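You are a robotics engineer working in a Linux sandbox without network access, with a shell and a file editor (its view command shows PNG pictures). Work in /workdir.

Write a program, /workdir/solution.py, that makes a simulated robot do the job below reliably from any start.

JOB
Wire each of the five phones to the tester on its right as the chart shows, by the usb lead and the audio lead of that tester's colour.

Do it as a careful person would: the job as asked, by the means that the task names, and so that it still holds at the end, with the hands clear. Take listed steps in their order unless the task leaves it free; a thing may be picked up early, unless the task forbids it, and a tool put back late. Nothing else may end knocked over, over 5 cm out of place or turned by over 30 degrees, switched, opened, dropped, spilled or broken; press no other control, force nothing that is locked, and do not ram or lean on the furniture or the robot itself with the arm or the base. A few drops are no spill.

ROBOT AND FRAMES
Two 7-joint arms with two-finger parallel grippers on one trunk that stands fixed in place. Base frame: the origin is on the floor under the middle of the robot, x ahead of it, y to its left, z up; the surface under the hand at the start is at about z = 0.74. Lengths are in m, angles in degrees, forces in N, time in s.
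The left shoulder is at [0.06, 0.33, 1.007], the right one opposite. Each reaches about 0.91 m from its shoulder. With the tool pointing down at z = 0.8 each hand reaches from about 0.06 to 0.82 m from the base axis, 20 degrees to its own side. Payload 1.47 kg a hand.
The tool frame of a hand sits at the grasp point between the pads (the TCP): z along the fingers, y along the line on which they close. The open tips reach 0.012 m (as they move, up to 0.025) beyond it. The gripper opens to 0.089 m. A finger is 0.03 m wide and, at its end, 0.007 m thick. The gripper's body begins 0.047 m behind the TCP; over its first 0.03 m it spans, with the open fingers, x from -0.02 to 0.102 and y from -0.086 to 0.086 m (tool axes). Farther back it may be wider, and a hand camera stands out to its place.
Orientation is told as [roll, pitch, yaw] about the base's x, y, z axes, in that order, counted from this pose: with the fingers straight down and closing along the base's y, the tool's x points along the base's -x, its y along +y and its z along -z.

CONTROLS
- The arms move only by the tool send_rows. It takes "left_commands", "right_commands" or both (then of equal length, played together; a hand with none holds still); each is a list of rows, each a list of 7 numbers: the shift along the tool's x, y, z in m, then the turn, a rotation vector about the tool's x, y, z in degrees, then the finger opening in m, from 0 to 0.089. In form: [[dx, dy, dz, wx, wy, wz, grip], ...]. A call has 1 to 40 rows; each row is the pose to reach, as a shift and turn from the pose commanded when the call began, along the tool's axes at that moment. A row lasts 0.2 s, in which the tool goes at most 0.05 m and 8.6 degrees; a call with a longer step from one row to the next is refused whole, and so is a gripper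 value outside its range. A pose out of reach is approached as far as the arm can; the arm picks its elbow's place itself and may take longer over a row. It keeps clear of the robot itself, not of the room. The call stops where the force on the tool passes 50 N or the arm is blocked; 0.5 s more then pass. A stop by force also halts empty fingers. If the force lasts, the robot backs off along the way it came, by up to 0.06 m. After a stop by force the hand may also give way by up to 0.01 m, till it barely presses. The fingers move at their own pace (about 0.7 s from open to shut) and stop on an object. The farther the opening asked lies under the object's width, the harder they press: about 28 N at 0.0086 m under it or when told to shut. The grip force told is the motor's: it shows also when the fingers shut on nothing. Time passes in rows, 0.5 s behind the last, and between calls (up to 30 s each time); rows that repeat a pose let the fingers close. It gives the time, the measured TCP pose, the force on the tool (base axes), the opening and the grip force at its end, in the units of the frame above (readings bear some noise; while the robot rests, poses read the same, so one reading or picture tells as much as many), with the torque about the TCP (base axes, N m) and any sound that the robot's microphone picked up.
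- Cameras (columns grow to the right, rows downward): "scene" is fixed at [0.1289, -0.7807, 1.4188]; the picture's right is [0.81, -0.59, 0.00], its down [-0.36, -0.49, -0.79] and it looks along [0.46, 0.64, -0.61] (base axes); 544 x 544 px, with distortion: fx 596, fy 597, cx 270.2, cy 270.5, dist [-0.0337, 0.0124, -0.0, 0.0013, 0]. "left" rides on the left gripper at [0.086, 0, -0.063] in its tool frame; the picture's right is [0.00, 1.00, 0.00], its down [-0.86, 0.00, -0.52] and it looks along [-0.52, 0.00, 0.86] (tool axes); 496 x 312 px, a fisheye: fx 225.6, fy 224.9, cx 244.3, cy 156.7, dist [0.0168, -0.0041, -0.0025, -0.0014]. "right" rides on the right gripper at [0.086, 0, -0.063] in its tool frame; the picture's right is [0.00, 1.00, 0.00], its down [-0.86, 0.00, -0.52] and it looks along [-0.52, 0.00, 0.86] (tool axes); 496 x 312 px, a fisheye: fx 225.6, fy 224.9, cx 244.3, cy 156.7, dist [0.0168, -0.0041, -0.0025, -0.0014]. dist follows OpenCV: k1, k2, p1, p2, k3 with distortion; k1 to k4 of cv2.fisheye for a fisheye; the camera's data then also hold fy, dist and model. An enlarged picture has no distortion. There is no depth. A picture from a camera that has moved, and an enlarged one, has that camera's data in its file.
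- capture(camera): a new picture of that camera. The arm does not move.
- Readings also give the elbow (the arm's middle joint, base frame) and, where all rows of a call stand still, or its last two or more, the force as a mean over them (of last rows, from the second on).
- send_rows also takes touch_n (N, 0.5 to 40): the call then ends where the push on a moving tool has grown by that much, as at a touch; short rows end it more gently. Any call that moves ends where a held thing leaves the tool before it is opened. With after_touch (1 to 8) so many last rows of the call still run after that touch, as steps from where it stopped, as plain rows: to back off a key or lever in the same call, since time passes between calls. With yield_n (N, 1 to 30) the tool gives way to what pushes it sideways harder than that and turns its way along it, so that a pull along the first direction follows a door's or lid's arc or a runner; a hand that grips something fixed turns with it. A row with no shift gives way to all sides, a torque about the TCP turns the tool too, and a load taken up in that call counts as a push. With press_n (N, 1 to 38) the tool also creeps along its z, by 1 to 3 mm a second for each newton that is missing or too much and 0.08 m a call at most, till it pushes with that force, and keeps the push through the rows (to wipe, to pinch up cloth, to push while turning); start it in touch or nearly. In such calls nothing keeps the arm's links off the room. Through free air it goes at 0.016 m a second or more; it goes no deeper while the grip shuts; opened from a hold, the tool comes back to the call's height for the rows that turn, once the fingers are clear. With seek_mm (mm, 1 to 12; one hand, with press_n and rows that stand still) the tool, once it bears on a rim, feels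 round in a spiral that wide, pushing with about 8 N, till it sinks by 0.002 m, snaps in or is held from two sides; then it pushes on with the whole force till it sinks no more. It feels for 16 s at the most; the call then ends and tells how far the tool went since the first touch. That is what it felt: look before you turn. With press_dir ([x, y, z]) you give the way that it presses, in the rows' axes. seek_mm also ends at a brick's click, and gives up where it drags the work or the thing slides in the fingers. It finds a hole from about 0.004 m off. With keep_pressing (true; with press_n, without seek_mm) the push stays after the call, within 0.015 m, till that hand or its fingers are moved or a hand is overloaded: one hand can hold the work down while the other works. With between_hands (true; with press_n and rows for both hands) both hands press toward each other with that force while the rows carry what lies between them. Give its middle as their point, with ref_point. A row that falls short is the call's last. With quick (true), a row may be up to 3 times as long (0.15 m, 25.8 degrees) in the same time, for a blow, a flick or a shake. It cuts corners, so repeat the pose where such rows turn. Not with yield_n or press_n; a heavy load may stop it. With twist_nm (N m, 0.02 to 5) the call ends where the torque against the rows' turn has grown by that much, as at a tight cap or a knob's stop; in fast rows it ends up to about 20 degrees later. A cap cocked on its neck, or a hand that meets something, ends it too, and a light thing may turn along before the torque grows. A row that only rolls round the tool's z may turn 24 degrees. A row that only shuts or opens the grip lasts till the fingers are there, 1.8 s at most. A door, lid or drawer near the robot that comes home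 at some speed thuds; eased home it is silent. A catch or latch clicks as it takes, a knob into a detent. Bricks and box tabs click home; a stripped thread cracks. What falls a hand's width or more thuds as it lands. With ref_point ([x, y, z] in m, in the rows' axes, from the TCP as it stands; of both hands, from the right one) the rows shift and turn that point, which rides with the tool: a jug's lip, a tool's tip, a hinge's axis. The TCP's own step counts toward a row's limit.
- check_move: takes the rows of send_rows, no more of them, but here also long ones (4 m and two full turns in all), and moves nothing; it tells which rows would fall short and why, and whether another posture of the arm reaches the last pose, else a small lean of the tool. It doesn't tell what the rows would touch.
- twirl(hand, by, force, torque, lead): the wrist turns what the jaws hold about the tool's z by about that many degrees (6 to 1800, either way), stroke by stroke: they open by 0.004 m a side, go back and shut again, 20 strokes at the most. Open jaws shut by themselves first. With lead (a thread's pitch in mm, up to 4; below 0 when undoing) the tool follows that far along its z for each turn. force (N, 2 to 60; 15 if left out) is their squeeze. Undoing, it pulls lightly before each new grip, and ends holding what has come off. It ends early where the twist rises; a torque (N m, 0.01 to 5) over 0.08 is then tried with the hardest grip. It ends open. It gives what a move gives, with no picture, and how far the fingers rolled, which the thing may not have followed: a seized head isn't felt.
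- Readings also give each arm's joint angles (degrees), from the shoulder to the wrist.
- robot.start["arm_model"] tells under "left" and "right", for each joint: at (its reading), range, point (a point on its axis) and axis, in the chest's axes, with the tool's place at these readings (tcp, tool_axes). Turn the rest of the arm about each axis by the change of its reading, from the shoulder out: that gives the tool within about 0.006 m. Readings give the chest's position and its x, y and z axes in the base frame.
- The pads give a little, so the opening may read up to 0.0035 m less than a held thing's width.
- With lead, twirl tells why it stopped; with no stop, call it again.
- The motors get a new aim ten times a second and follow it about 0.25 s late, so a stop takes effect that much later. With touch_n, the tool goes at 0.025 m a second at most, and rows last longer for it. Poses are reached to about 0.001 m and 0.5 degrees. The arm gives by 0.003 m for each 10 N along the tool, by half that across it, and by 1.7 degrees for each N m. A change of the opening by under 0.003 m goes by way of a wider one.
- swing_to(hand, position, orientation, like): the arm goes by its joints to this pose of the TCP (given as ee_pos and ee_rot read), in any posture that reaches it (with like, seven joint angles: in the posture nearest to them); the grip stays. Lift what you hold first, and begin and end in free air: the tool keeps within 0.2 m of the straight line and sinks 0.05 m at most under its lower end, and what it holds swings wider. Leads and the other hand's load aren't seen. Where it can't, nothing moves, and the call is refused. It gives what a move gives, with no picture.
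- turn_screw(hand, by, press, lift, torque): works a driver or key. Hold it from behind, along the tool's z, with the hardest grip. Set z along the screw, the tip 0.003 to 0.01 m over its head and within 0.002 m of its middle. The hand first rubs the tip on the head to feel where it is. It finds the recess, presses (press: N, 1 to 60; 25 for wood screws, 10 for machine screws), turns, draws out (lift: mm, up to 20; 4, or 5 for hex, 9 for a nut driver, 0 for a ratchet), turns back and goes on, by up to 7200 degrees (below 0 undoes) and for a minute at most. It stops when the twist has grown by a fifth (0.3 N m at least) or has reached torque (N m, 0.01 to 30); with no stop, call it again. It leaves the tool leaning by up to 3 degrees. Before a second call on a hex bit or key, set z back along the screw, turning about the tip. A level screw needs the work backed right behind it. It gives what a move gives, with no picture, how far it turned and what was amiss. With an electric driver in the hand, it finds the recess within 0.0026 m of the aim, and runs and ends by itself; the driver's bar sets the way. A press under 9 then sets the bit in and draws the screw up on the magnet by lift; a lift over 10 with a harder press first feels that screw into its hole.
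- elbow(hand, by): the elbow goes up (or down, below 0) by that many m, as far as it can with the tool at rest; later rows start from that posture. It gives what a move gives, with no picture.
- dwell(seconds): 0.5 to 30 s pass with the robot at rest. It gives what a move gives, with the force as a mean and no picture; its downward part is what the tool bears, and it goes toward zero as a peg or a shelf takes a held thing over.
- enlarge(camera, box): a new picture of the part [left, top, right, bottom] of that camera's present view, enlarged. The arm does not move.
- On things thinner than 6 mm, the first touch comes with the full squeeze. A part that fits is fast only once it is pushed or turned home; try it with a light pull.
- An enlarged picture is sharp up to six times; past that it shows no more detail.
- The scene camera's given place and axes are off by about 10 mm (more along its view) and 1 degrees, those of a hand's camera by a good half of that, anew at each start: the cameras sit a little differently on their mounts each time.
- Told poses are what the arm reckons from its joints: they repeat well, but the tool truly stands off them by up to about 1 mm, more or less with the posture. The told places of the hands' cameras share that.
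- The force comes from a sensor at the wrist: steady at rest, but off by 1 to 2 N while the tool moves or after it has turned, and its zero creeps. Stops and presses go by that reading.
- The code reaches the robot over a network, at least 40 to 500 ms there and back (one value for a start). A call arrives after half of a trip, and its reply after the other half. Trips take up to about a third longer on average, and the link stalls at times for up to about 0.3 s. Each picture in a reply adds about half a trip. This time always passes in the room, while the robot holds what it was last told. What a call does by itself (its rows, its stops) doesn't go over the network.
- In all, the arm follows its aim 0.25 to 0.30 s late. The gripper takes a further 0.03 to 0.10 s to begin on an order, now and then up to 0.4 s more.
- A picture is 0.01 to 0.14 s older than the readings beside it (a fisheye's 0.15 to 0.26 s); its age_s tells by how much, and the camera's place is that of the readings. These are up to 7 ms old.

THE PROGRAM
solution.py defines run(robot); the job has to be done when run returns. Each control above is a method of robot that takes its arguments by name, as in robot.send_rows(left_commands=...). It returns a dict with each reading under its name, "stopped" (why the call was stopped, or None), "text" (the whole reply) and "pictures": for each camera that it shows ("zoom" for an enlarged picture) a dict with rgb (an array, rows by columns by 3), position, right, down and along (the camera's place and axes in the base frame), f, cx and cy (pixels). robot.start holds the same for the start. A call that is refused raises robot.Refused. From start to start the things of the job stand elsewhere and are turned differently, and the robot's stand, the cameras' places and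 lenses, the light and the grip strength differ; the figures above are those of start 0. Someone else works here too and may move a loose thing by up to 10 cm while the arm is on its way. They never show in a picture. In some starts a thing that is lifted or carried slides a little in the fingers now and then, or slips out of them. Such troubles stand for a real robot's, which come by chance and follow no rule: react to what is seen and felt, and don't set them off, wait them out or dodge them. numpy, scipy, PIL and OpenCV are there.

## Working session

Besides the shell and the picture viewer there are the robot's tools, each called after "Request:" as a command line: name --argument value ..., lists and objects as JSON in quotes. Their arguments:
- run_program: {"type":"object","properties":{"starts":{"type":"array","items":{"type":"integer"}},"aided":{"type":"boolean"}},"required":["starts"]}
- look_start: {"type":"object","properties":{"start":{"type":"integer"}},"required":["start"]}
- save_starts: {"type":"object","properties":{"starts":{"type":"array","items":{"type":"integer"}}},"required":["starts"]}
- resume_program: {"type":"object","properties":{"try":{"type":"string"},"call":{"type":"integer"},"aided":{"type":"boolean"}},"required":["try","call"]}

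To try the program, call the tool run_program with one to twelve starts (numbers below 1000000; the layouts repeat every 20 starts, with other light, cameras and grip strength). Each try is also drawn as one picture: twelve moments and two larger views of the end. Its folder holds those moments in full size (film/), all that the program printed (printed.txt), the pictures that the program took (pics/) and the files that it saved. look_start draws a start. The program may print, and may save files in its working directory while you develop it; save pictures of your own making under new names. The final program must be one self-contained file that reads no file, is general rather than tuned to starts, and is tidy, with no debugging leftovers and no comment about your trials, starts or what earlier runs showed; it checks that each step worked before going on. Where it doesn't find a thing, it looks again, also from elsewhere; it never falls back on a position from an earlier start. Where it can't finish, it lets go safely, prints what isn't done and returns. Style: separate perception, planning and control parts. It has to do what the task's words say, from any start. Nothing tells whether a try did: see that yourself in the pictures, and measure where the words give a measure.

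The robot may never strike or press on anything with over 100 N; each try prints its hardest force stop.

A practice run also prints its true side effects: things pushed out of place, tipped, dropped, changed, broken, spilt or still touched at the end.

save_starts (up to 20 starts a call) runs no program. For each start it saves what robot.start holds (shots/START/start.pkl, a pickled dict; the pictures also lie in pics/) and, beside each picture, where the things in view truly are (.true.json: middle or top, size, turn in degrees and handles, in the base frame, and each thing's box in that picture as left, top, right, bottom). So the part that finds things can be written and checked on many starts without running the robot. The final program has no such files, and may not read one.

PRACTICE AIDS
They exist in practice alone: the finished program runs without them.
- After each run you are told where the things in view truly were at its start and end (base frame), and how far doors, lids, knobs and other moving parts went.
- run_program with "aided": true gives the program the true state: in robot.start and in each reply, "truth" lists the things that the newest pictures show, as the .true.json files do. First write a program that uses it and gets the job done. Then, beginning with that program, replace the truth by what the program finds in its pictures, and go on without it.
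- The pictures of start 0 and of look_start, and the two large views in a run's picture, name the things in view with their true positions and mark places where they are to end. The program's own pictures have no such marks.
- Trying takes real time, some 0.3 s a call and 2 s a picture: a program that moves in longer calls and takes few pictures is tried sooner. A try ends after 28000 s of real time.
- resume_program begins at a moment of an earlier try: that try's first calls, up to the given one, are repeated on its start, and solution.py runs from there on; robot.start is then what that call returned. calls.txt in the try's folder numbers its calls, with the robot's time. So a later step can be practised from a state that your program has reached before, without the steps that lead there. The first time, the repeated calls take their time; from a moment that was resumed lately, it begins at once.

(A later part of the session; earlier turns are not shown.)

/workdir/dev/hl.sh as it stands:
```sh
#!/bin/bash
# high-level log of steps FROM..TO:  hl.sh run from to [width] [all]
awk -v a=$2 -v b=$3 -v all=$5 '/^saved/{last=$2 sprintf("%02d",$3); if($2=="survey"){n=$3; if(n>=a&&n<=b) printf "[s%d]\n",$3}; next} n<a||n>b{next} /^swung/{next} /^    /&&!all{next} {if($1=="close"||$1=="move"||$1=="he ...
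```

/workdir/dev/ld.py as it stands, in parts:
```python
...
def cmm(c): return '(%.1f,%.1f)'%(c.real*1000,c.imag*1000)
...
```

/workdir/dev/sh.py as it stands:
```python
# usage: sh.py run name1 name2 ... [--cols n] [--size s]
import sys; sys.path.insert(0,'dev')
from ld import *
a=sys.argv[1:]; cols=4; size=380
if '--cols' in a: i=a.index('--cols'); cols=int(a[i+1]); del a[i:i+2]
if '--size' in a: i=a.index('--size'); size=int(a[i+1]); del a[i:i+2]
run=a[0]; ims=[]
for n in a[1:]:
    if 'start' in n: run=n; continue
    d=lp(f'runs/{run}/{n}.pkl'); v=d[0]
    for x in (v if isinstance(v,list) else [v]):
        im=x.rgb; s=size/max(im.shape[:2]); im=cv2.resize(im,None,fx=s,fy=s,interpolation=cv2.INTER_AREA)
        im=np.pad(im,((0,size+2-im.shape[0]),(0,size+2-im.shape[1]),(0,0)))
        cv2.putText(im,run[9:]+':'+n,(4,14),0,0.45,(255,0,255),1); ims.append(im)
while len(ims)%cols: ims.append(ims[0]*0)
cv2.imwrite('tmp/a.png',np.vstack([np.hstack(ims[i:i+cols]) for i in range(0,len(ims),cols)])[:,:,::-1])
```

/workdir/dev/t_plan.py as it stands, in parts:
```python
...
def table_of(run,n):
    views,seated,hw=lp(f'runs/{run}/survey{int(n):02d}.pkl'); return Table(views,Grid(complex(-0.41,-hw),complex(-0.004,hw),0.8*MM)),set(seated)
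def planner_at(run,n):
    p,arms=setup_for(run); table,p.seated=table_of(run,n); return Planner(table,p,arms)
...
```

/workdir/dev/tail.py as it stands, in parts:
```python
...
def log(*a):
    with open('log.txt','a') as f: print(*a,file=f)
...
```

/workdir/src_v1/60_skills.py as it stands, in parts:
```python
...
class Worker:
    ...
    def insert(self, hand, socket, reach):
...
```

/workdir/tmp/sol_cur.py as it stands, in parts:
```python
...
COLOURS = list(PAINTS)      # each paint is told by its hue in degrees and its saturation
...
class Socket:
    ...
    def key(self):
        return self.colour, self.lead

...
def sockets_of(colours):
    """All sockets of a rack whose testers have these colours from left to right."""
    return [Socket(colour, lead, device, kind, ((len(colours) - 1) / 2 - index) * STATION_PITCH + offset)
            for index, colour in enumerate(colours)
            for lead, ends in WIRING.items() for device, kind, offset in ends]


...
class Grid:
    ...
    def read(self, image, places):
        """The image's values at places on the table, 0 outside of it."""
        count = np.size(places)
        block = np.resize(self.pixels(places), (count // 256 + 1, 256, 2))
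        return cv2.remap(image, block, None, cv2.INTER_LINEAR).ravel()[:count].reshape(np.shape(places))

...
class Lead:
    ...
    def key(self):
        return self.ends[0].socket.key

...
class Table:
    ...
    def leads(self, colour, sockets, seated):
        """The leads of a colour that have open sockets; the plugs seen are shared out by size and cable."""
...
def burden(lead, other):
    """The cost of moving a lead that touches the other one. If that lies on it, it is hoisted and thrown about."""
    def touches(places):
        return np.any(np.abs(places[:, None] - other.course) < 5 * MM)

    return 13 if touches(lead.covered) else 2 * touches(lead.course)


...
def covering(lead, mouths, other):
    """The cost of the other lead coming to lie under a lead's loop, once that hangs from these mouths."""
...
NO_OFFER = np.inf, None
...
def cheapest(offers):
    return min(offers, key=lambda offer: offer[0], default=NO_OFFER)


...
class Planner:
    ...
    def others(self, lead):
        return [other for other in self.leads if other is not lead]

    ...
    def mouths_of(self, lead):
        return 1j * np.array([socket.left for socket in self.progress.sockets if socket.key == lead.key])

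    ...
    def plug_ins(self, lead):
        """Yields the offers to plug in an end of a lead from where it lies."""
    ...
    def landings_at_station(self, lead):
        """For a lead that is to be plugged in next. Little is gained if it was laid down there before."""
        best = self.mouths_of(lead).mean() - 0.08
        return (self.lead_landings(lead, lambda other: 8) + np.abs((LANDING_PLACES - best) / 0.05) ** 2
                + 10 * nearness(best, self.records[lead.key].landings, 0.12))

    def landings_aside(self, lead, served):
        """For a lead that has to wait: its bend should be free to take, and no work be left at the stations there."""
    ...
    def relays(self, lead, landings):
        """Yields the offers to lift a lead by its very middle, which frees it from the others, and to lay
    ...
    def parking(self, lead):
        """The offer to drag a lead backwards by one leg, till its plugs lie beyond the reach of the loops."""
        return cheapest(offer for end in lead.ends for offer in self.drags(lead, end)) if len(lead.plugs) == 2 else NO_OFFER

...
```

```bash
cd /workdir && python3 dev/an.py '029_start137' | cut -c1-1500; ls runs 2>/dev/null | tail -3; cat dev/lg.sh; ls -d */ | head -30
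```

```text
== 029_start137: [s1 8 gup/rP] but/r bup/r [s4 8 bap/rr] [s5 9 pat/r] pap/r pup/rr put/r pup/r~2 [s10 9 bat/r] [s11 -18 bap/r p-15 DROOP-12 PUSH-F[-1.5]] [s12 10 yap/rr] gap/lr gap/l gat/r gup/r gut/r [s18 13 yup/lr] [s19 11 rap/l] rat/l rup/lr rut/l rup/l yup/l yut/l~9 yap/rr yat/l~-1 [s28 -20 yap/l p21 GAPS blue small -0.1 wide 0.2 audio None audio 0.1 GAPS blue audio None GAPS blue audio None] bap/lc [s30 -18 bap/l !MISS] [s31 -14 bap/l !MISS] [s32 -9 bap/l !MISS] bap/lb [s34 -20 bap/r DROOP8 GAPS blue small None wide -0.3 audio -0.4 audio -0.2 GAPS blue small None GAPS blue small None] [s35 -10 bup/lc !GONE POP] [s36 -9 bup/lc !GONE] [s37 -7 bup/rc !GONE] [s38 -7 bup/lc !CAUGHT POP GAPS blue wide None audio 2.6 audio None GAPS blue wide None audio 3.1 audio None PUSH-F[-0.9] GAPS blue wide None audio -0.0 audio None] [s39 1 bup/rr !CAUGHT POP] bat/rb bat/rb [s42 9 bat/rb] bat/r [s44 8 bup/rb] [s45 12 bup/r p-1 DROOP-10 PUSH-F[-8.0] SEEK-F[-7.7] !NOTIN] [s46 12 bup/r !SIDE] [s47 15 bup/l p-19 !CAUGHT] [s48 19 bup/r !SIDE] [s49 20 bup/lb] [s50 8 bup/r p-0 !SIDE] but/r [s52 -14 bup/r !SIDE] [s53 -10 bup/r p-3 !SIDE] [s54 -8 bup/l !SIDE] bup/rb [s56 -18 bup/r p0 !SIDE] [s57 -14 bup/r !SIDE] [s58 -11 bup/l p0 !SIDE] [s59 NONE] [s60 NONE] [s61 NONE GAPS blue small None wide 1.4 audio 0.4 audio 0.1 PUSH-F[-0.9] GAPS blue small None wide 0.9 GAPS blue small None]
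029_start136
029_start137
029_start139
#!/bin/bash
# compact full log: lg.sh RUN from to
/workdir/dev/hl.sh $1 $2 $3 400 1 | grep -v '^offers\|^leads' | sed 's/\[ *-\?[0-9]\+ \+-\?[0-9]\+ \+-\?[0-9]\+ \+-\?[0-9]\+ \+-\?[0-9]\+ \+-\?[0-9]\+ \+-\?[0-9]\+\] e[0-9.]*//; s/stopped in row \([0-9]*\) ([a-z ]*): /*\1 /; s/the force on the tool changed.*/touch/' | grep -v ' 280.0 \| 300.0 ' | cut -c1-170
dev/
pics/
runs/
shots/
src/
src_v1/
src_v2/
src_v3/
src_v4/
src_v5/
src_v6/
src_v6b/
src_v7/
src_v8/
start0/
tmp/
```

```bash
cd /workdir && dev/lg.sh 029_start137 11 11 | head -40; python3 dev/sh.py 029_start137 close11 held08 close12 --cols 3 --size 500
```

```text
[s11]
    r 423.7 9 [-101.4 -123.3 75.0 0.0 0.0 21.9] err [-0.2 -0.4 0.2 -0.1 0.0 -0.1] F [0.1 0.1 0. ] w 59.7    
close11 close bap/r was (-95.3,-120.9) 22 [('(-94.8,-120.7)', 21, '22.5x9.4 m0.25')]
grasp open 27.4 0.003 [21.  0.] PART -15
    r 426.1 5 [-95.6 -137.2 50.0 0.0 0.0 21.2] err [0.5 0.1 -0.1 0.0 0.0 0.2] F [-0.3  0.   0. ] w 0.0    
    r 428.5 8 [-95.6 -137.2 10.1 0.0 0.0 21.2] err [0.3 0.2 -0.3 0.0 0.0 0.2] F [0.2 0.1 0. ] w 0.0    
    r 430.1 4 [-101.1 -123.2 10.1 0.0 0.0 21.2] err [0.4 0.3 -0.2 -0.1 0.0 0.2] F [ 0.  -0.2 -0.2] w 0.0    
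    r 431.4 2 [-101.1 -123.2 10.1 0.0 0.0 21.2] err [-0.2 0.6 -0.1 0.0 0.0 0.2] F [ 0.1 -0.2  0.1] w 26.9    
    r 433.0 4 [-101.1 -123.2 3.0 0.0 0.0 21.2] err [0.1 0.7 -0.0 0.0 0.0 0.2] F [-0.1 -0.3  0. ] w 26.9    
    r 434.4 2 [-101.1 -123.2 3.0 0.0 0.0 21.2] err [0.0 0.6 -0.1 0.0 0.0 0.2] F [-0.1 -0.1  0.1] w 9.7    
    r 435.4 1 [-101.1 -123.2 7.0 0.0 0.0 21.2] err [0.0 0.4 -0.0 -0.1 0.0 0.2] F [ 0.1 -0.1 -0.4] w 9.7    
    r 436.9 3 [-95.6 -137.2 7.0 0.0 0.0 21.2] err [0.6 0.7 -0.1 0.0 0.0 0.2] F [-0.2  0.3  0. ] w 9.7    
    r 441.8 12 [-63.8 -99.6 34.9 0.0 0.0 0.0] err [0.3 0.7 -0.2 0.1 0.1 0.1] F [-0.2 -0.2  0.2] w 9.7    
fit (12.3,0.7) yaw 1.0 26.2x10.4 m0.18
held08 held reach [17.8 0.0 0.9] plug [6.6 -0.1 4.7] droop -12.0 mouth [0.0 0.0 -0.2]
    r 447.2 19 [-18.0 -99.5 35.4 0.0 12.0 0.0] err [-8.5 0.0 -0.5 0.1 0.4 0.4] F [-1.7  0.5 -0.7] w 9.7  *19 touch
push False [-1.5 0.0 -0.5 0.1 0.4 0.4]
    r 448.2 1 [-28.0 -99.5 34.9 0.1 12.4 0.4] err [1.0 -0.8 0.1 -0.2 -0.3 -0.6] F [-0.8  0.  -1.7] w 9.7    
    r 449.6 3 [-30.0 -99.5 35.4 0.0 12.0 0.0] err [0.7 -0.3 0.2 0.1 -0.6 -0.2] F [0.  0.1 0. ] w 12.9    
    r 451.0 2 [-30.0 -99.5 35.4 0.0 12.0 0.0] err [0.8 -0.4 0.2 0.1 -0.6 -0.2] F [-0.4  0.1 -0.2] w 0.0    
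    r 451.9 1 [-29.1 -100.0 35.6 0.1 11.4 -0.2] err [1.0 -0.3 0.9 -0.3 -0.4 -0.6] F [-0.4 -0.3 -0.2] w 0.0    
    r 453.7 4 [-29.1 -100.0 75.0 0.1 11.4 -0.2] err [1.1 -0.1 1.0 -0.3 -0.5 -0.6] F [ 0.1 -0.5 -0.3] w 3.9    
    r 455.5 5 [-20.0 -99.6 130.0 0.0 0.0 0.0] err [0.2 0.2 0.5 -0.1 -0.3 -0.4] F [-0.1 -0.1 -0.2] w 3.9    
gaps blue [('audio', (-9.2))]
```

View /workdir/tmp/a.png

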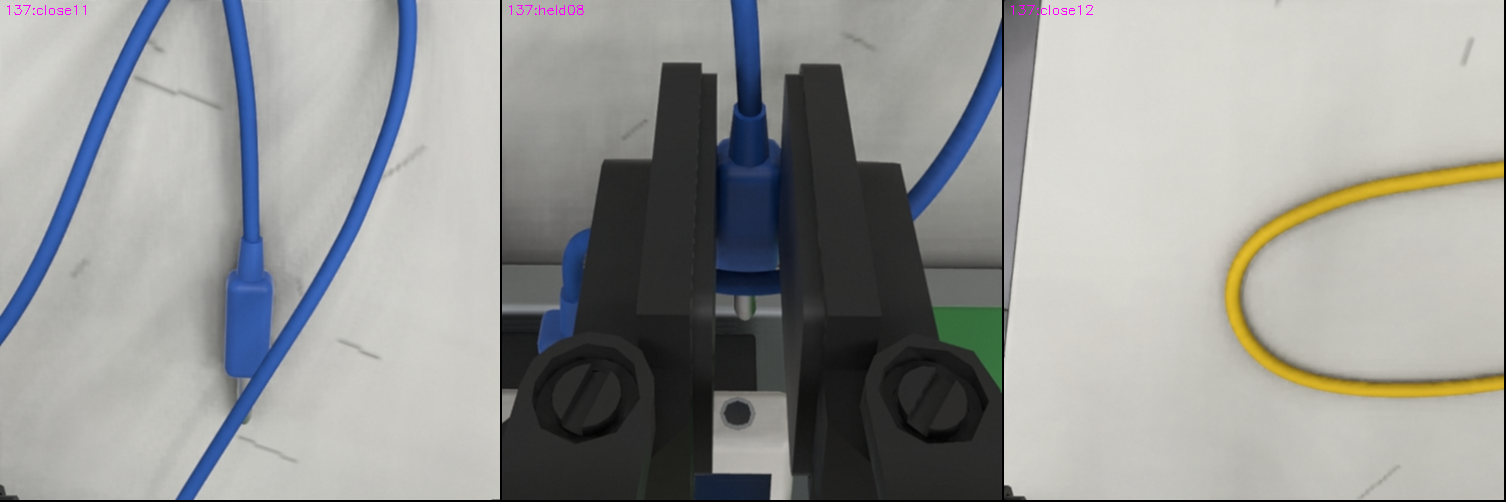

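```bash
cd /workdir && python3 - <<'E'
import glob,re
for d in sorted(glob.glob('runs/02[5-9]_*')):
    L=open(d+'/printed.txt').read().split('\n')
    for i,l in enumerate(L):
        m=re.search(r'droop (-?[\d.]+)',l)
        if m and float(m.group(1))<=-5:
            nxt=[x for x in L[i+1:i+12] if x.startswith(('push','seek','SETBACK'))][:3]
            print(d[5:],l[:90],'|',L[i-1][:45],'|',[n[:22] for n in nxt])
E
```

```text
(no output)
```

```bash
cd /workdir && python3 dev/an.py '029_start121' | cut -c1-1500;  python3 dev/an.py '029_start133' | cut -c1-1500; cat dev/t_plan.py
```

```text
== 029_start121: [s1 9 yup/lr] rat/l rap/l~0 [s4 16 rup/lr] rut/l~0 rup/l [s7 12 gap/lr] [s8 8 yup/lr !GONE] [s9 12 yup/lr !GONE] [s10 15 yut/rP] yap/lr yat/l yap/l yup/l yut/r [s16 10 bup/lr] gup/rr gup/r gut/r gap/lr [s21 11 gap/rr] gat/r gap/l [s24 23 bup/rr] [s25 28 bup/rr] [s26 22 but/r] [s27 -15 bup/r p15 !MISS] bup/lb [s29 -16 bup/r p-15 !SIDE] [s30 -14 bup/r !MISS] [s31 -10 bup/r p0 !MISS] [s32 -6 bup/r !MISS] [s33 -2 bup/r p0 !MISS] [s34 2 bup/r !MISS] [s35 2 bup/rb !MISS] [s36 6 bup/r p0 !MISS] bup/lc [s38 -16 bup/r p-5 !SIDE] [s39 -14 bup/r !SIDE] [s40 -10 bup/r p0 !SIDE] [s41 -6 bup/r !SIDE] [s42 -2 bup/r p0 !SIDE] [s43 2 bup/r !SIDE] bup/rb [s45 37 bap/rr !MISS] [s46 42 bap/rr !MISS] [s47 47 bap/rr !MISS] [s48 51 bap/rr !MISS] [s49 54 bat/rP] [s50 25 pup/rr !MISS] [s51 28 pup/r] put/r [s53 16 pap/rr] pat/r pap/r [s56 13 bap/r] bat/r [s58 NONE] [s59 NONE] [s60 NONE GAPS blue small None wide -0.3 audio 0.1 audio -0.4 GAPS blue small None GAPS blue small None]
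== 029_start133: [s1 9 yut/lP] rat/l rap/l~0 rup/lr rup/l rut/l [s7 10 gap/lP] yap/lr yap/l yat/l yut/l yup/lc [s13 -12 yup/l p1 !MISS] yup/l [s15 19 bap/rr] pap/rr pup/rr [s18 18 pup/rr] [s19 29 pat/r] pap/rc pap/rc pap/rc pap/rc [s24 8 pap/rc] [s25 11 pap/rc] [s26 14 pap/rc] [s27 17 pap/rc] [s28 18 pup/rr] [s29 -20 pap/r DROOP-12] [s30 15 gup/rr] bap/rr bap/r bat/r bup/rr but/r bup/r gup/rr [s38 10 gup/l] gut/lc gut/l gat/r gap/l [s43 NONE] [s44 NONE] [s45 NONE GAPS purple small None wide None audio 5.6 audio 0.1 PUSH-F[-4.4] GAPS purple small None wide None audio 2.3 PUSH-F[-1.7] GAPS purple small None wide None audio 2.4 PUSH-F[-1.2]] [s46 29 pap/rc !GONE POP] [s47 32 pap/rc !MISS] [s48 43 pap/rc !GONE] [s49 NONE] [s50 47 pap/rc !MISS] [s51 58 pap/rc !GONE] [s52 NONE] [s53 58 pap/rc !MISS] [s54 68 pap/rc !GONE] [s55 78 pap/rc !GONE] [s56 NONE] [s57 75 pap/rc !MISS] [s58 82 pap/rc !MISS] [s59 94 pap/rc !GONE] [s60 NONE] [s61 NONE] [s62 NONE GAPS purple small None wide None audio 2.3 audio 0.3 PUSH-F[-2.1] GAPS purple small None wide None audio 1.1 GAPS purple small None wide None] [s63 NONE POP] [s64 NONE] [s65 NONE GAPS purple small None wide None audio -1.9 audio 0.1 GAPS purple small None wide None GAPS purple small None wide None]
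import sys; sys.path.insert(0,'dev')
from ld import *
import time
def setup_for(run):
    rack,shots,f=lp(sorted(glob.glob(f'runs/{run}/cal*.pkl'))[-1]); return Progress(sockets_of(['red','yellow','green','blue','purple'])),[Arm(s,f['left'][0]) for s in SIDES]
def table_of(run,n):
    views,seated,hw=lp(f'runs/{run}/survey{int(n):02d}.pkl'); return Table(views,Grid(complex(-0.41,-hw),complex(-0.004,hw),0.8*MM)),set(seated)
def planner_at(run,n):
    p,arms=setup_for(run); table,p.seated=table_of(run,n); return Planner(table,p,arms)
def one(a):
    out=[]; m.log=lambda *x: out.append(' '.join(map(str,x))) if x[0]=='offers' else 0
    t=time.process_time(); p=planner_at(*a); t1=time.process_time(); s=p.next_step()
    return '%s:%s %.0f+%.0fs %s %s'%(a[0][9:],a[1],t1-t,time.process_time()-t1,cmm(s.landing) if isinstance(s,Move) else '',out[0][7:230])
if __name__=='__main__':
    from multiprocessing import Pool
    jobs=[]
    for n in sys.argv[1:]:
        if ':' in n: run=n.replace(':','_start'); continue
        if n=='all': jobs+=[(r[5:],1) for r in sorted(glob.glob('runs/013_*')+glob.glob('runs/017_*'))]; continue
        jobs.append((run,n))
    for s in Pool(2).imap(one,jobs): print(s)
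```

```bash
cd /workdir && ls runs/029_start137 | head -8; cat dev/an.py | head -20
```

```text
cal01.pkl
calls.txt
close01.pkl
close02.pkl
close03.pkl
close04.pkl
close05.pkl
close06.pkl
# compact story of a run: one line per irregular step
import sys,re,glob
SH={'lead is caught or has slipped':'CAUGHT','fingers did not get just that lead':'MISS','fingers did not get just the plug':'MISS','lead is no longer where it was':'GONE','plug is no longer where it was':'GONE','fingers did not get down to the table':'HIGH','plug did not go in':'NOTIN','plug cannot be taken as it lies':'NOROOM','plug lay on its side':'SIDE','lead has slipped':'SLIP'}
mx=int(sys.argv[1]) if sys.argv[1].isdigit() else 99
for run in sorted(r for a in sys.argv[1:] for r in glob.glob('/workdir/runs/'+a)):
    out=[]; last=''
    for l in open(f'{run}/log.txt'):
        l=l.strip(); p=l.split()
        if l.startswith('saved'):
            last=p[1][0]+p[2]
            if p[1]=='survey': out.append(['s'+p[2]])
        elif not out: continue
        elif l.startswith('offers'): out[-1].append('%.0f'%float(p[1].split(':')[1]) if len(p)>1 else 'NONE')
        elif l.startswith('move'): out[-1].append(f'{p[1]}')
        elif l.startswith('close'): out[-1].append(f'{p[1]}')
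        elif l.startswith('grasp') and 'PART' in l: out[-1].append('p'+p[-1])
        elif l.startswith('POP'): out[-1].append('POP')
        elif l.startswith('held'):
            d=float(re.search(r'droop (\S+)',l)[1])
            if abs(d)>=5: out[-1].append(f'DROOP{d:.0f}')
```

```bash
cd /workdir && python3 - <<'E'
import glob,re
n=0
for d in sorted(glob.glob('runs/02[3-9]_*')):
    try: L=[l.strip() for l in open(d+'/log.txt')]
    except: continue
    for i,l in enumerate(L):
        m=re.search(r'droop (-?[\d.]+)',l)
        n+=bool(m)
        if m and float(m.group(1))<=-5:
            nxt=[x for x in L[i+1:i+12] if x.startswith(('push','seek','SETBACK'))][:3]
            print(d[5:],l[5:70],'|',[x for x in L[i-3:i] if x.startswith('fit')][-1][:45],'|',[n[:17] for n in nxt])
print(n)
E
```

```text
028_start106 reach [17.6 0.0 4.0] plug [-4.5 -1.6 4.7] droop -12.0 mouth [0.0  | fit (0.9,-0.3) yaw 1.5 25.7x10.5 m0.26 | ['push False [-17.3', 'seek False [-17.0', 'SETBACK pat/r the']
028_start106 reach [17.6 0.0 -0.1] plug [-1.4 -0.4 2.2] droop -5.5 mouth [0.0  | fit (1.0,-0.2) yaw 0.3 24.1x10.3 m0.19 | ['push False [-0.8 ', 'push True [-1.6 0']
028_start106 reach [18.5 0.0 1.1] plug [7.3 -0.2 2.5] droop -6.5 mouth [0.0 -0 | fit (10.7,0.1) yaw 0.1 24.8x9.2 m0.26 | ['push True [0.7 -0']
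028_start107 reach [18.0 0.0 -0.3] plug [3.2 1.2 2.5] droop -5.5 mouth [0.0 -0 | fit (6.5,0.8) yaw 0.3 30.0x16.6 m0.21 | ['push True [-0.1 1']
029_start133 reach [18.3 0.0 4.5] plug [-1.8 0.3 4.7] droop -12.0 mouth [0.0 - | fit (4.0,-0.6) yaw -1.4 27.2x10.0 m0.17 | ['push True [-1.2 0']
029_start137 reach [17.8 0.0 0.9] plug [6.6 -0.1 4.7] droop -12.0 mouth [0.0 0 | fit (12.3,0.7) yaw 1.0 26.2x10.4 m0.18 | ['push False [-1.5 ']
029_start137 reach [17.2 0.0 0.6] plug [-8.2 -0.0 4.1] droop -10.5 mouth [0.0  | fit (-3.9,0.6) yaw 0.8 25.8x13.0 m0.15 | ['push False [-8.0 ', 'seek False [-7.7 ', 'SETBACK bup/r the']
488
```

```bash
cd /workdir && python3 dev/t_plan.py 029:121 16 24 25 26 029:129 22 23 24 029:133 15 18 19; python3 dev/sv.py 029:121 @-0.17,0.26 15-27
```

```text
121:16 2+2s (-100.0,176.0) gup/rr(3)<bup/lr:9.5 gat/lr(6)<bup/lr:10.5 gup/rb(7)<bup/lr:14.7 gup/r(7)<bup/lr:15.1 gat/lb(10)<bup/lr:15.2 gat/l(14)<bup/lr:18.4 bup/rr(5)<gup/rr:27.3 but/r(6)<gup/rr:27.8 put/r(3)<bap/rr:39.7 pat/rb(7)<gup/rr:47.6 pup/rr
121:24 2+1s (-100.0,-108.0) bup/rr:21.9 but/rb:27.1 but/r:28.3 pup/rr(8)<bap/rr:37.0 put/r(3)<bap/rr:37.7 pap/rb(7)<bap/rr:41.3 bap/rr(3)<pat/rP:41.6 pat/r(7)<bap/rr:41.7 pap/rr(18)<bap/rr:50.4 bat/rb(7)<pat/rP:51.1 bap/r(7)<pat/rP:51.4
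121:25 1+1s (-100.0,-108.0) bup/rr:20.7 bup/lb:27.6 bup/r:32.6 pup/rr(8)<bap/rr:37.6 put/r(3)<bap/rr:38.4 pap/rb(7)<bap/rr:41.9 pat/r(7)<bap/rr:42.6 bap/rr(9)<pat/rP:49.7 pap/rr(19)<bap/rr:52.2 bat/rb(7)<bup/rr:53.7 bap/r(7)<bup/rr:54.1
121:26 1+1s (-105.0,-108.0) bup/rr:20.7 but/r:22.3 pup/rr(8)<bap/rr:37.6 put/r(3)<bap/rr:38.4 pap/rb(7)<bap/rr:41.9 pat/r(7)<bap/rr:42.8 bap/rr(9)<pat/rP:49.5 pap/rr(18)<bap/rr:51.0 bat/rb(7)<pat/rP:53.0 bap/r(7)<pat/rP:53.4
129:22 1+2s (-80.0,-48.0) bup/lr:30.2 bup/lb:34.1 but/r:35.6 put/r:52.8 pat/r:53.2 pap/rr:57.0 pup/rr:58.8 bap/r:69.0 bat/rb:69.1 bap/rr:77.8
129:23 1+2s (-55.0,-48.0) bup/rr:33.0 but/lb:35.0 but/r:36.9 put/r:51.9 pup/rr:57.2 pat/r(5)<bup/rr:60.2 pap/rr(10)<bup/rr:61.9 bap/r:69.0 bat/rb:69.0 bap/rr:82.2
129:24 1+1s  bup/r:19.0 pat/r:72.2 put/r:73.4 pup/rr:76.5 pap/rr:77.5 bat/rb:87.9 bat/r:91.0 bat/rr:92.9
133:15 1+2s (-135.0,4.0) pap/rr(8)<bap/rr:18.9 pat/r(5)<bap/rr:21.1 put/r(5)<bap/rr:25.5 gup/lb:26.6 gup/l:27.2 pup/rr(6)<bap/rr:27.4 gap/lb(7)<gut/rP:28.3 gat/r(7)<gut/rP:28.8 gup/rr:28.8 but/r(7)<pap/rr:31.1 bup/lb(7)<pap/rr:31.1 bat/rb(7)<gup/rr
133:18 2+2s (-95.0,-232.0) pup/rr:12.9 bap/rr(4)<gut/rP:17.5 pap/rr(7)<pup/rr:18.4 pap/rb(8)<pup/rr:19.8 pap/r(8)<pup/rr:19.9 pup/rc:22.4 bup/lb(7)<bap/lr:23.7 but/r(7)<bap/lr:23.7 bat/rb(7)<gut/rP:26.5 bat/r(7)<gut/rP:26.7 bup/rr(13)<bap/lr:29.6 gup
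133:19 1+2s (-100.0,-328.0) pup/rb:26.3 pap/rr:26.4 pat/rb:27.3 pup/rr:28.8 pat/r:29.1 bap/lr(10)<gup/rr:30.3 but/rb(7)<bap/lr:30.7 but/r(7)<bap/lr:30.8 gup/lb(7)<bap/lr:32.5 gup/l(7)<bap/lr:32.8 bat/rb(7)<gup/rr:33.0 bat/r(7)<gup/rr:33.2
```

View /workdir/tmp/a.png

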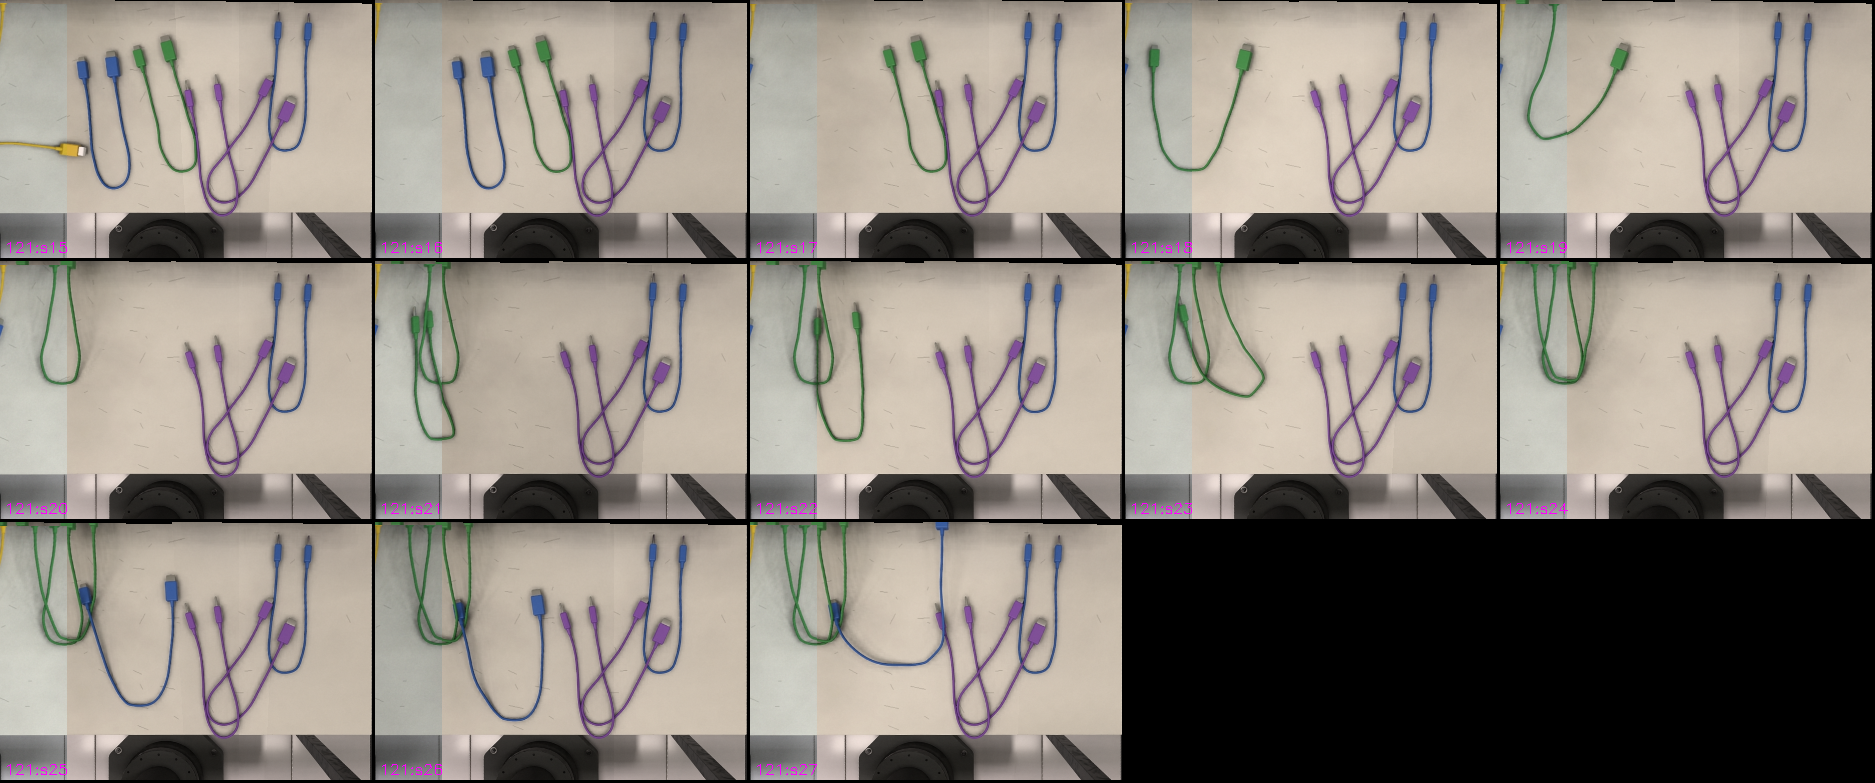

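```bash
cd /workdir && cat > dev/t_why.py <<'E'
import sys; sys.path.insert(0,'dev')
from t_plan import *
m.log=lambda *x:0
nm=lambda l:l.key[0][0]+l.key[1][0]
for a in sys.argv[1:]:
    r,s,n=a.split(':'); p=planner_at(f'{r}_start{s}',n); print('==',a)
    for l in p.leads:
        mo=p.mouths_of(l)
        d=cheapest(p.plug_ins(l)); r=cheapest(p.relays(l,p.landings_at_station(l))) if not l.half_wired else NO_OFFER
        asd=cheapest(p.relays(l,p.landings_aside(l,[o for o in p.leads if o.colour!=l.colour][:1] or p.leads[:1]))) if not l.half_wired else NO_OFFER
        print(nm(l),'whole' if l.whole else 'open','direct %.0f'%d[0],'station %.0f'%r[0],r[1] and cmm(r[1].landing),'aside %.0f'%asd[0],asd[1] and cmm(asd[1].landing),'park %.0f'%p.parking(l)[0],
              {nm(o):(int(burden(l,o)),int(covering(l,mo,o))) for o in p.others(l) if burden(l,o) or covering(l,mo,o)>1})
E
python3 dev/t_why.py 029:121:24 029:129:22 029:133:15 029:133:19; python3 dev/sv.py 029:121 @-0.26,0.18 24 029:129 22 029:133 15 19
```

```text
== 029:121:24
bu whole direct 10 station 4 (-100.0,-108.0) aside 3 (-110.0,36.0) park 8 {'pa': (0, 18)}
ba whole direct 7 station 3 (-100.0,-108.0) aside 3 (-135.0,-104.0) park 17 {'pu': (13, 0), 'pa': (0, 28)}
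pu whole direct 3 station 8 (-110.0,-324.0) aside 6 (-110.0,-324.0) park 13 {'ba': (2, 30), 'pa': (13, 0)}
pa whole direct 7 station 18 (-55.0,-160.0) aside 15 (-135.0,-12.0) park 12 {'ba': (0, 30), 'pu': (13, 4)}
== 029:129:22
bu whole direct 12 station 6 (-80.0,-48.0) aside 3 (-120.0,36.0) park 8 {'pu': (0, 18), 'pa': (0, 6)}
ba whole direct 7 station 16 (-80.0,-48.0) aside 13 (-120.0,36.0) park 9 {'pu': (13, 18), 'pa': (13, 18)}
pu open direct 3 station 14 (-130.0,-196.0) aside 8 (-120.0,36.0) park 9 {'ba': (13, 18), 'pa': (13, 0)}
pa open direct 3 station 11 (-135.0,-236.0) aside 6 (-120.0,36.0) park 8 {'ba': (13, 18), 'pu': (13, 2)}
== 029:133:15
gu whole direct 7 station 9 (-120.0,-24.0) aside 12 (-125.0,-356.0) park 10 {'bu': (2, 18)}
ga open direct 7 station inf None aside inf None park 8 {'bu': (0, 30)}
bu whole direct 7 station 16 (-80.0,-4.0) aside 13 (-120.0,204.0) park 10 {'gu': (13, 29), 'pu': (0, 4), 'pa': (0, 16)}
ba whole direct 7 station 8 (-65.0,-320.0) aside 5 (-90.0,-324.0) park 10 {'gu': (0, 30), 'pu': (0, 11), 'pa': (0, 18)}
pu whole direct 5 station 6 (-110.0,-276.0) aside 4 (-125.0,-356.0) park 12 {'ba': (0, 18), 'pa': (13, 0)}
pa whole direct 5 station 8 (-100.0,-276.0) aside 6 (-125.0,-356.0) park 22 {'ba': (0, 30), 'pu': (2, 0)}
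== 029:133:19
gu whole direct 7 station 14 (-115.0,-60.0) aside 10 (-55.0,-368.0) park 12 {'bu': (2, 18), 'ba': (0, 30)}
ga open direct 7 station inf None aside inf None park 8 {'bu': (0, 30), 'ba': (0, 30)}
bu whole direct 7 station 21 (-55.0,-364.0) aside 13 (-120.0,204.0) park 20 {'gu': (13, 29), 'ba': (13, 0), 'pa': (0, 6)}
ba whole direct 7 station 10 (-120.0,32.0) aside 4 (-120.0,204.0) park 8 {'gu': (0, 30), 'bu': (2, 0), 'pa': (0, 6)}
pu whole direct 15 station 13 (-55.0,-368.0) aside 12 (-55.0,-368.0) park 15 {'pa': (13, 3)}
pa whole direct 10 station 12 (-80.0,-352.0) aside 12 (-135.0,-352.0) park 14 {'pu': (13, 1)}
```

View /workdir/tmp/a.png

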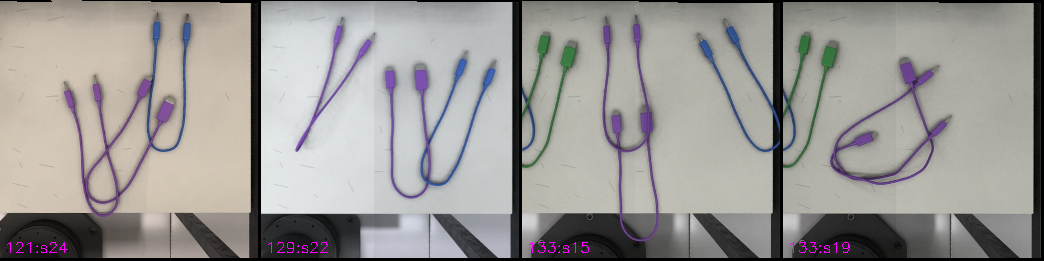

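```bash
cd /workdir && cat > dev/t_pair.py <<'E'
# pairing of plugs in saved surveys -> pickle, for comparing versions
import sys; sys.path.insert(0,'dev')
from t_plan import *
import pickle
def one(a):
    m.log=lambda *x:0
    t,seated=table_of(*a); so=sockets_of(['red','yellow','green','blue','purple'])
    return a,[(l.key[0][0]+l.key[1][0],l.whole,[e.plug and cmm(e.plug.middle) for e in l.ends]) for c in COLOURS for l in t.leads(c,so,seated)]
if __name__=='__main__':
    from multiprocessing import Pool
    jobs=[(f.split('/')[1],int(f[-6:-4])) for r in sys.argv[2:] for f in sorted(glob.glob(f'runs/{r}/survey??.pkl'))]
    pickle.dump(dict(Pool(2).map(one,jobs,chunksize=4)),open(sys.argv[1],'wb'))
E
cat dev/ld.py | head -20; time python3 dev/t_pair.py tmp/pair_old.pkl '029_start129' '029_start133' '029_start121' '029_start137' '029_start136' '028_start106'
```

```text
import glob,json,cv2,numpy as np,sys,types
def src(parts=None):
    fs=sorted(glob.glob('/workdir/src/*.py'))
    return ''.join(open(f).read() for f in fs)
m=types.ModuleType('sol'); sys.modules['sol']=m; open('/workdir/tmp/sol_cur.py','w').write(src()); exec(compile(src(),'/workdir/tmp/sol_cur.py','exec'),m.__dict__)
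globals().update({k:v for k,v in m.__dict__.items() if not k.startswith('__')})
def load(f):
    d=json.load(open(f[:-4]+'.json')); d={k:(np.array(v) if isinstance(v,list) else v) for k,v in d.items()}
    d['rgb']=cv2.imread(f)[:,:,::-1].copy(); return d
np.set_printoptions(suppress=True,precision=4,linewidth=200)
def truth(st,cam='left'):
    out={}
    for cam in('left','right','scene'):
        for x in json.load(open(f'shots/{st}/pics/000_{cam}.true.json'))['things']: out[(x['name'],tuple(x['centre']))]=x
    return list(out.values())
import pickle
def unplain(o):
    if isinstance(o,dict) and '_' in o:
        d=dict(o); t=d.pop('_')
        if t=='View':
real	4m5.813s
user	7m34.629s
sys	0m27.541s
```

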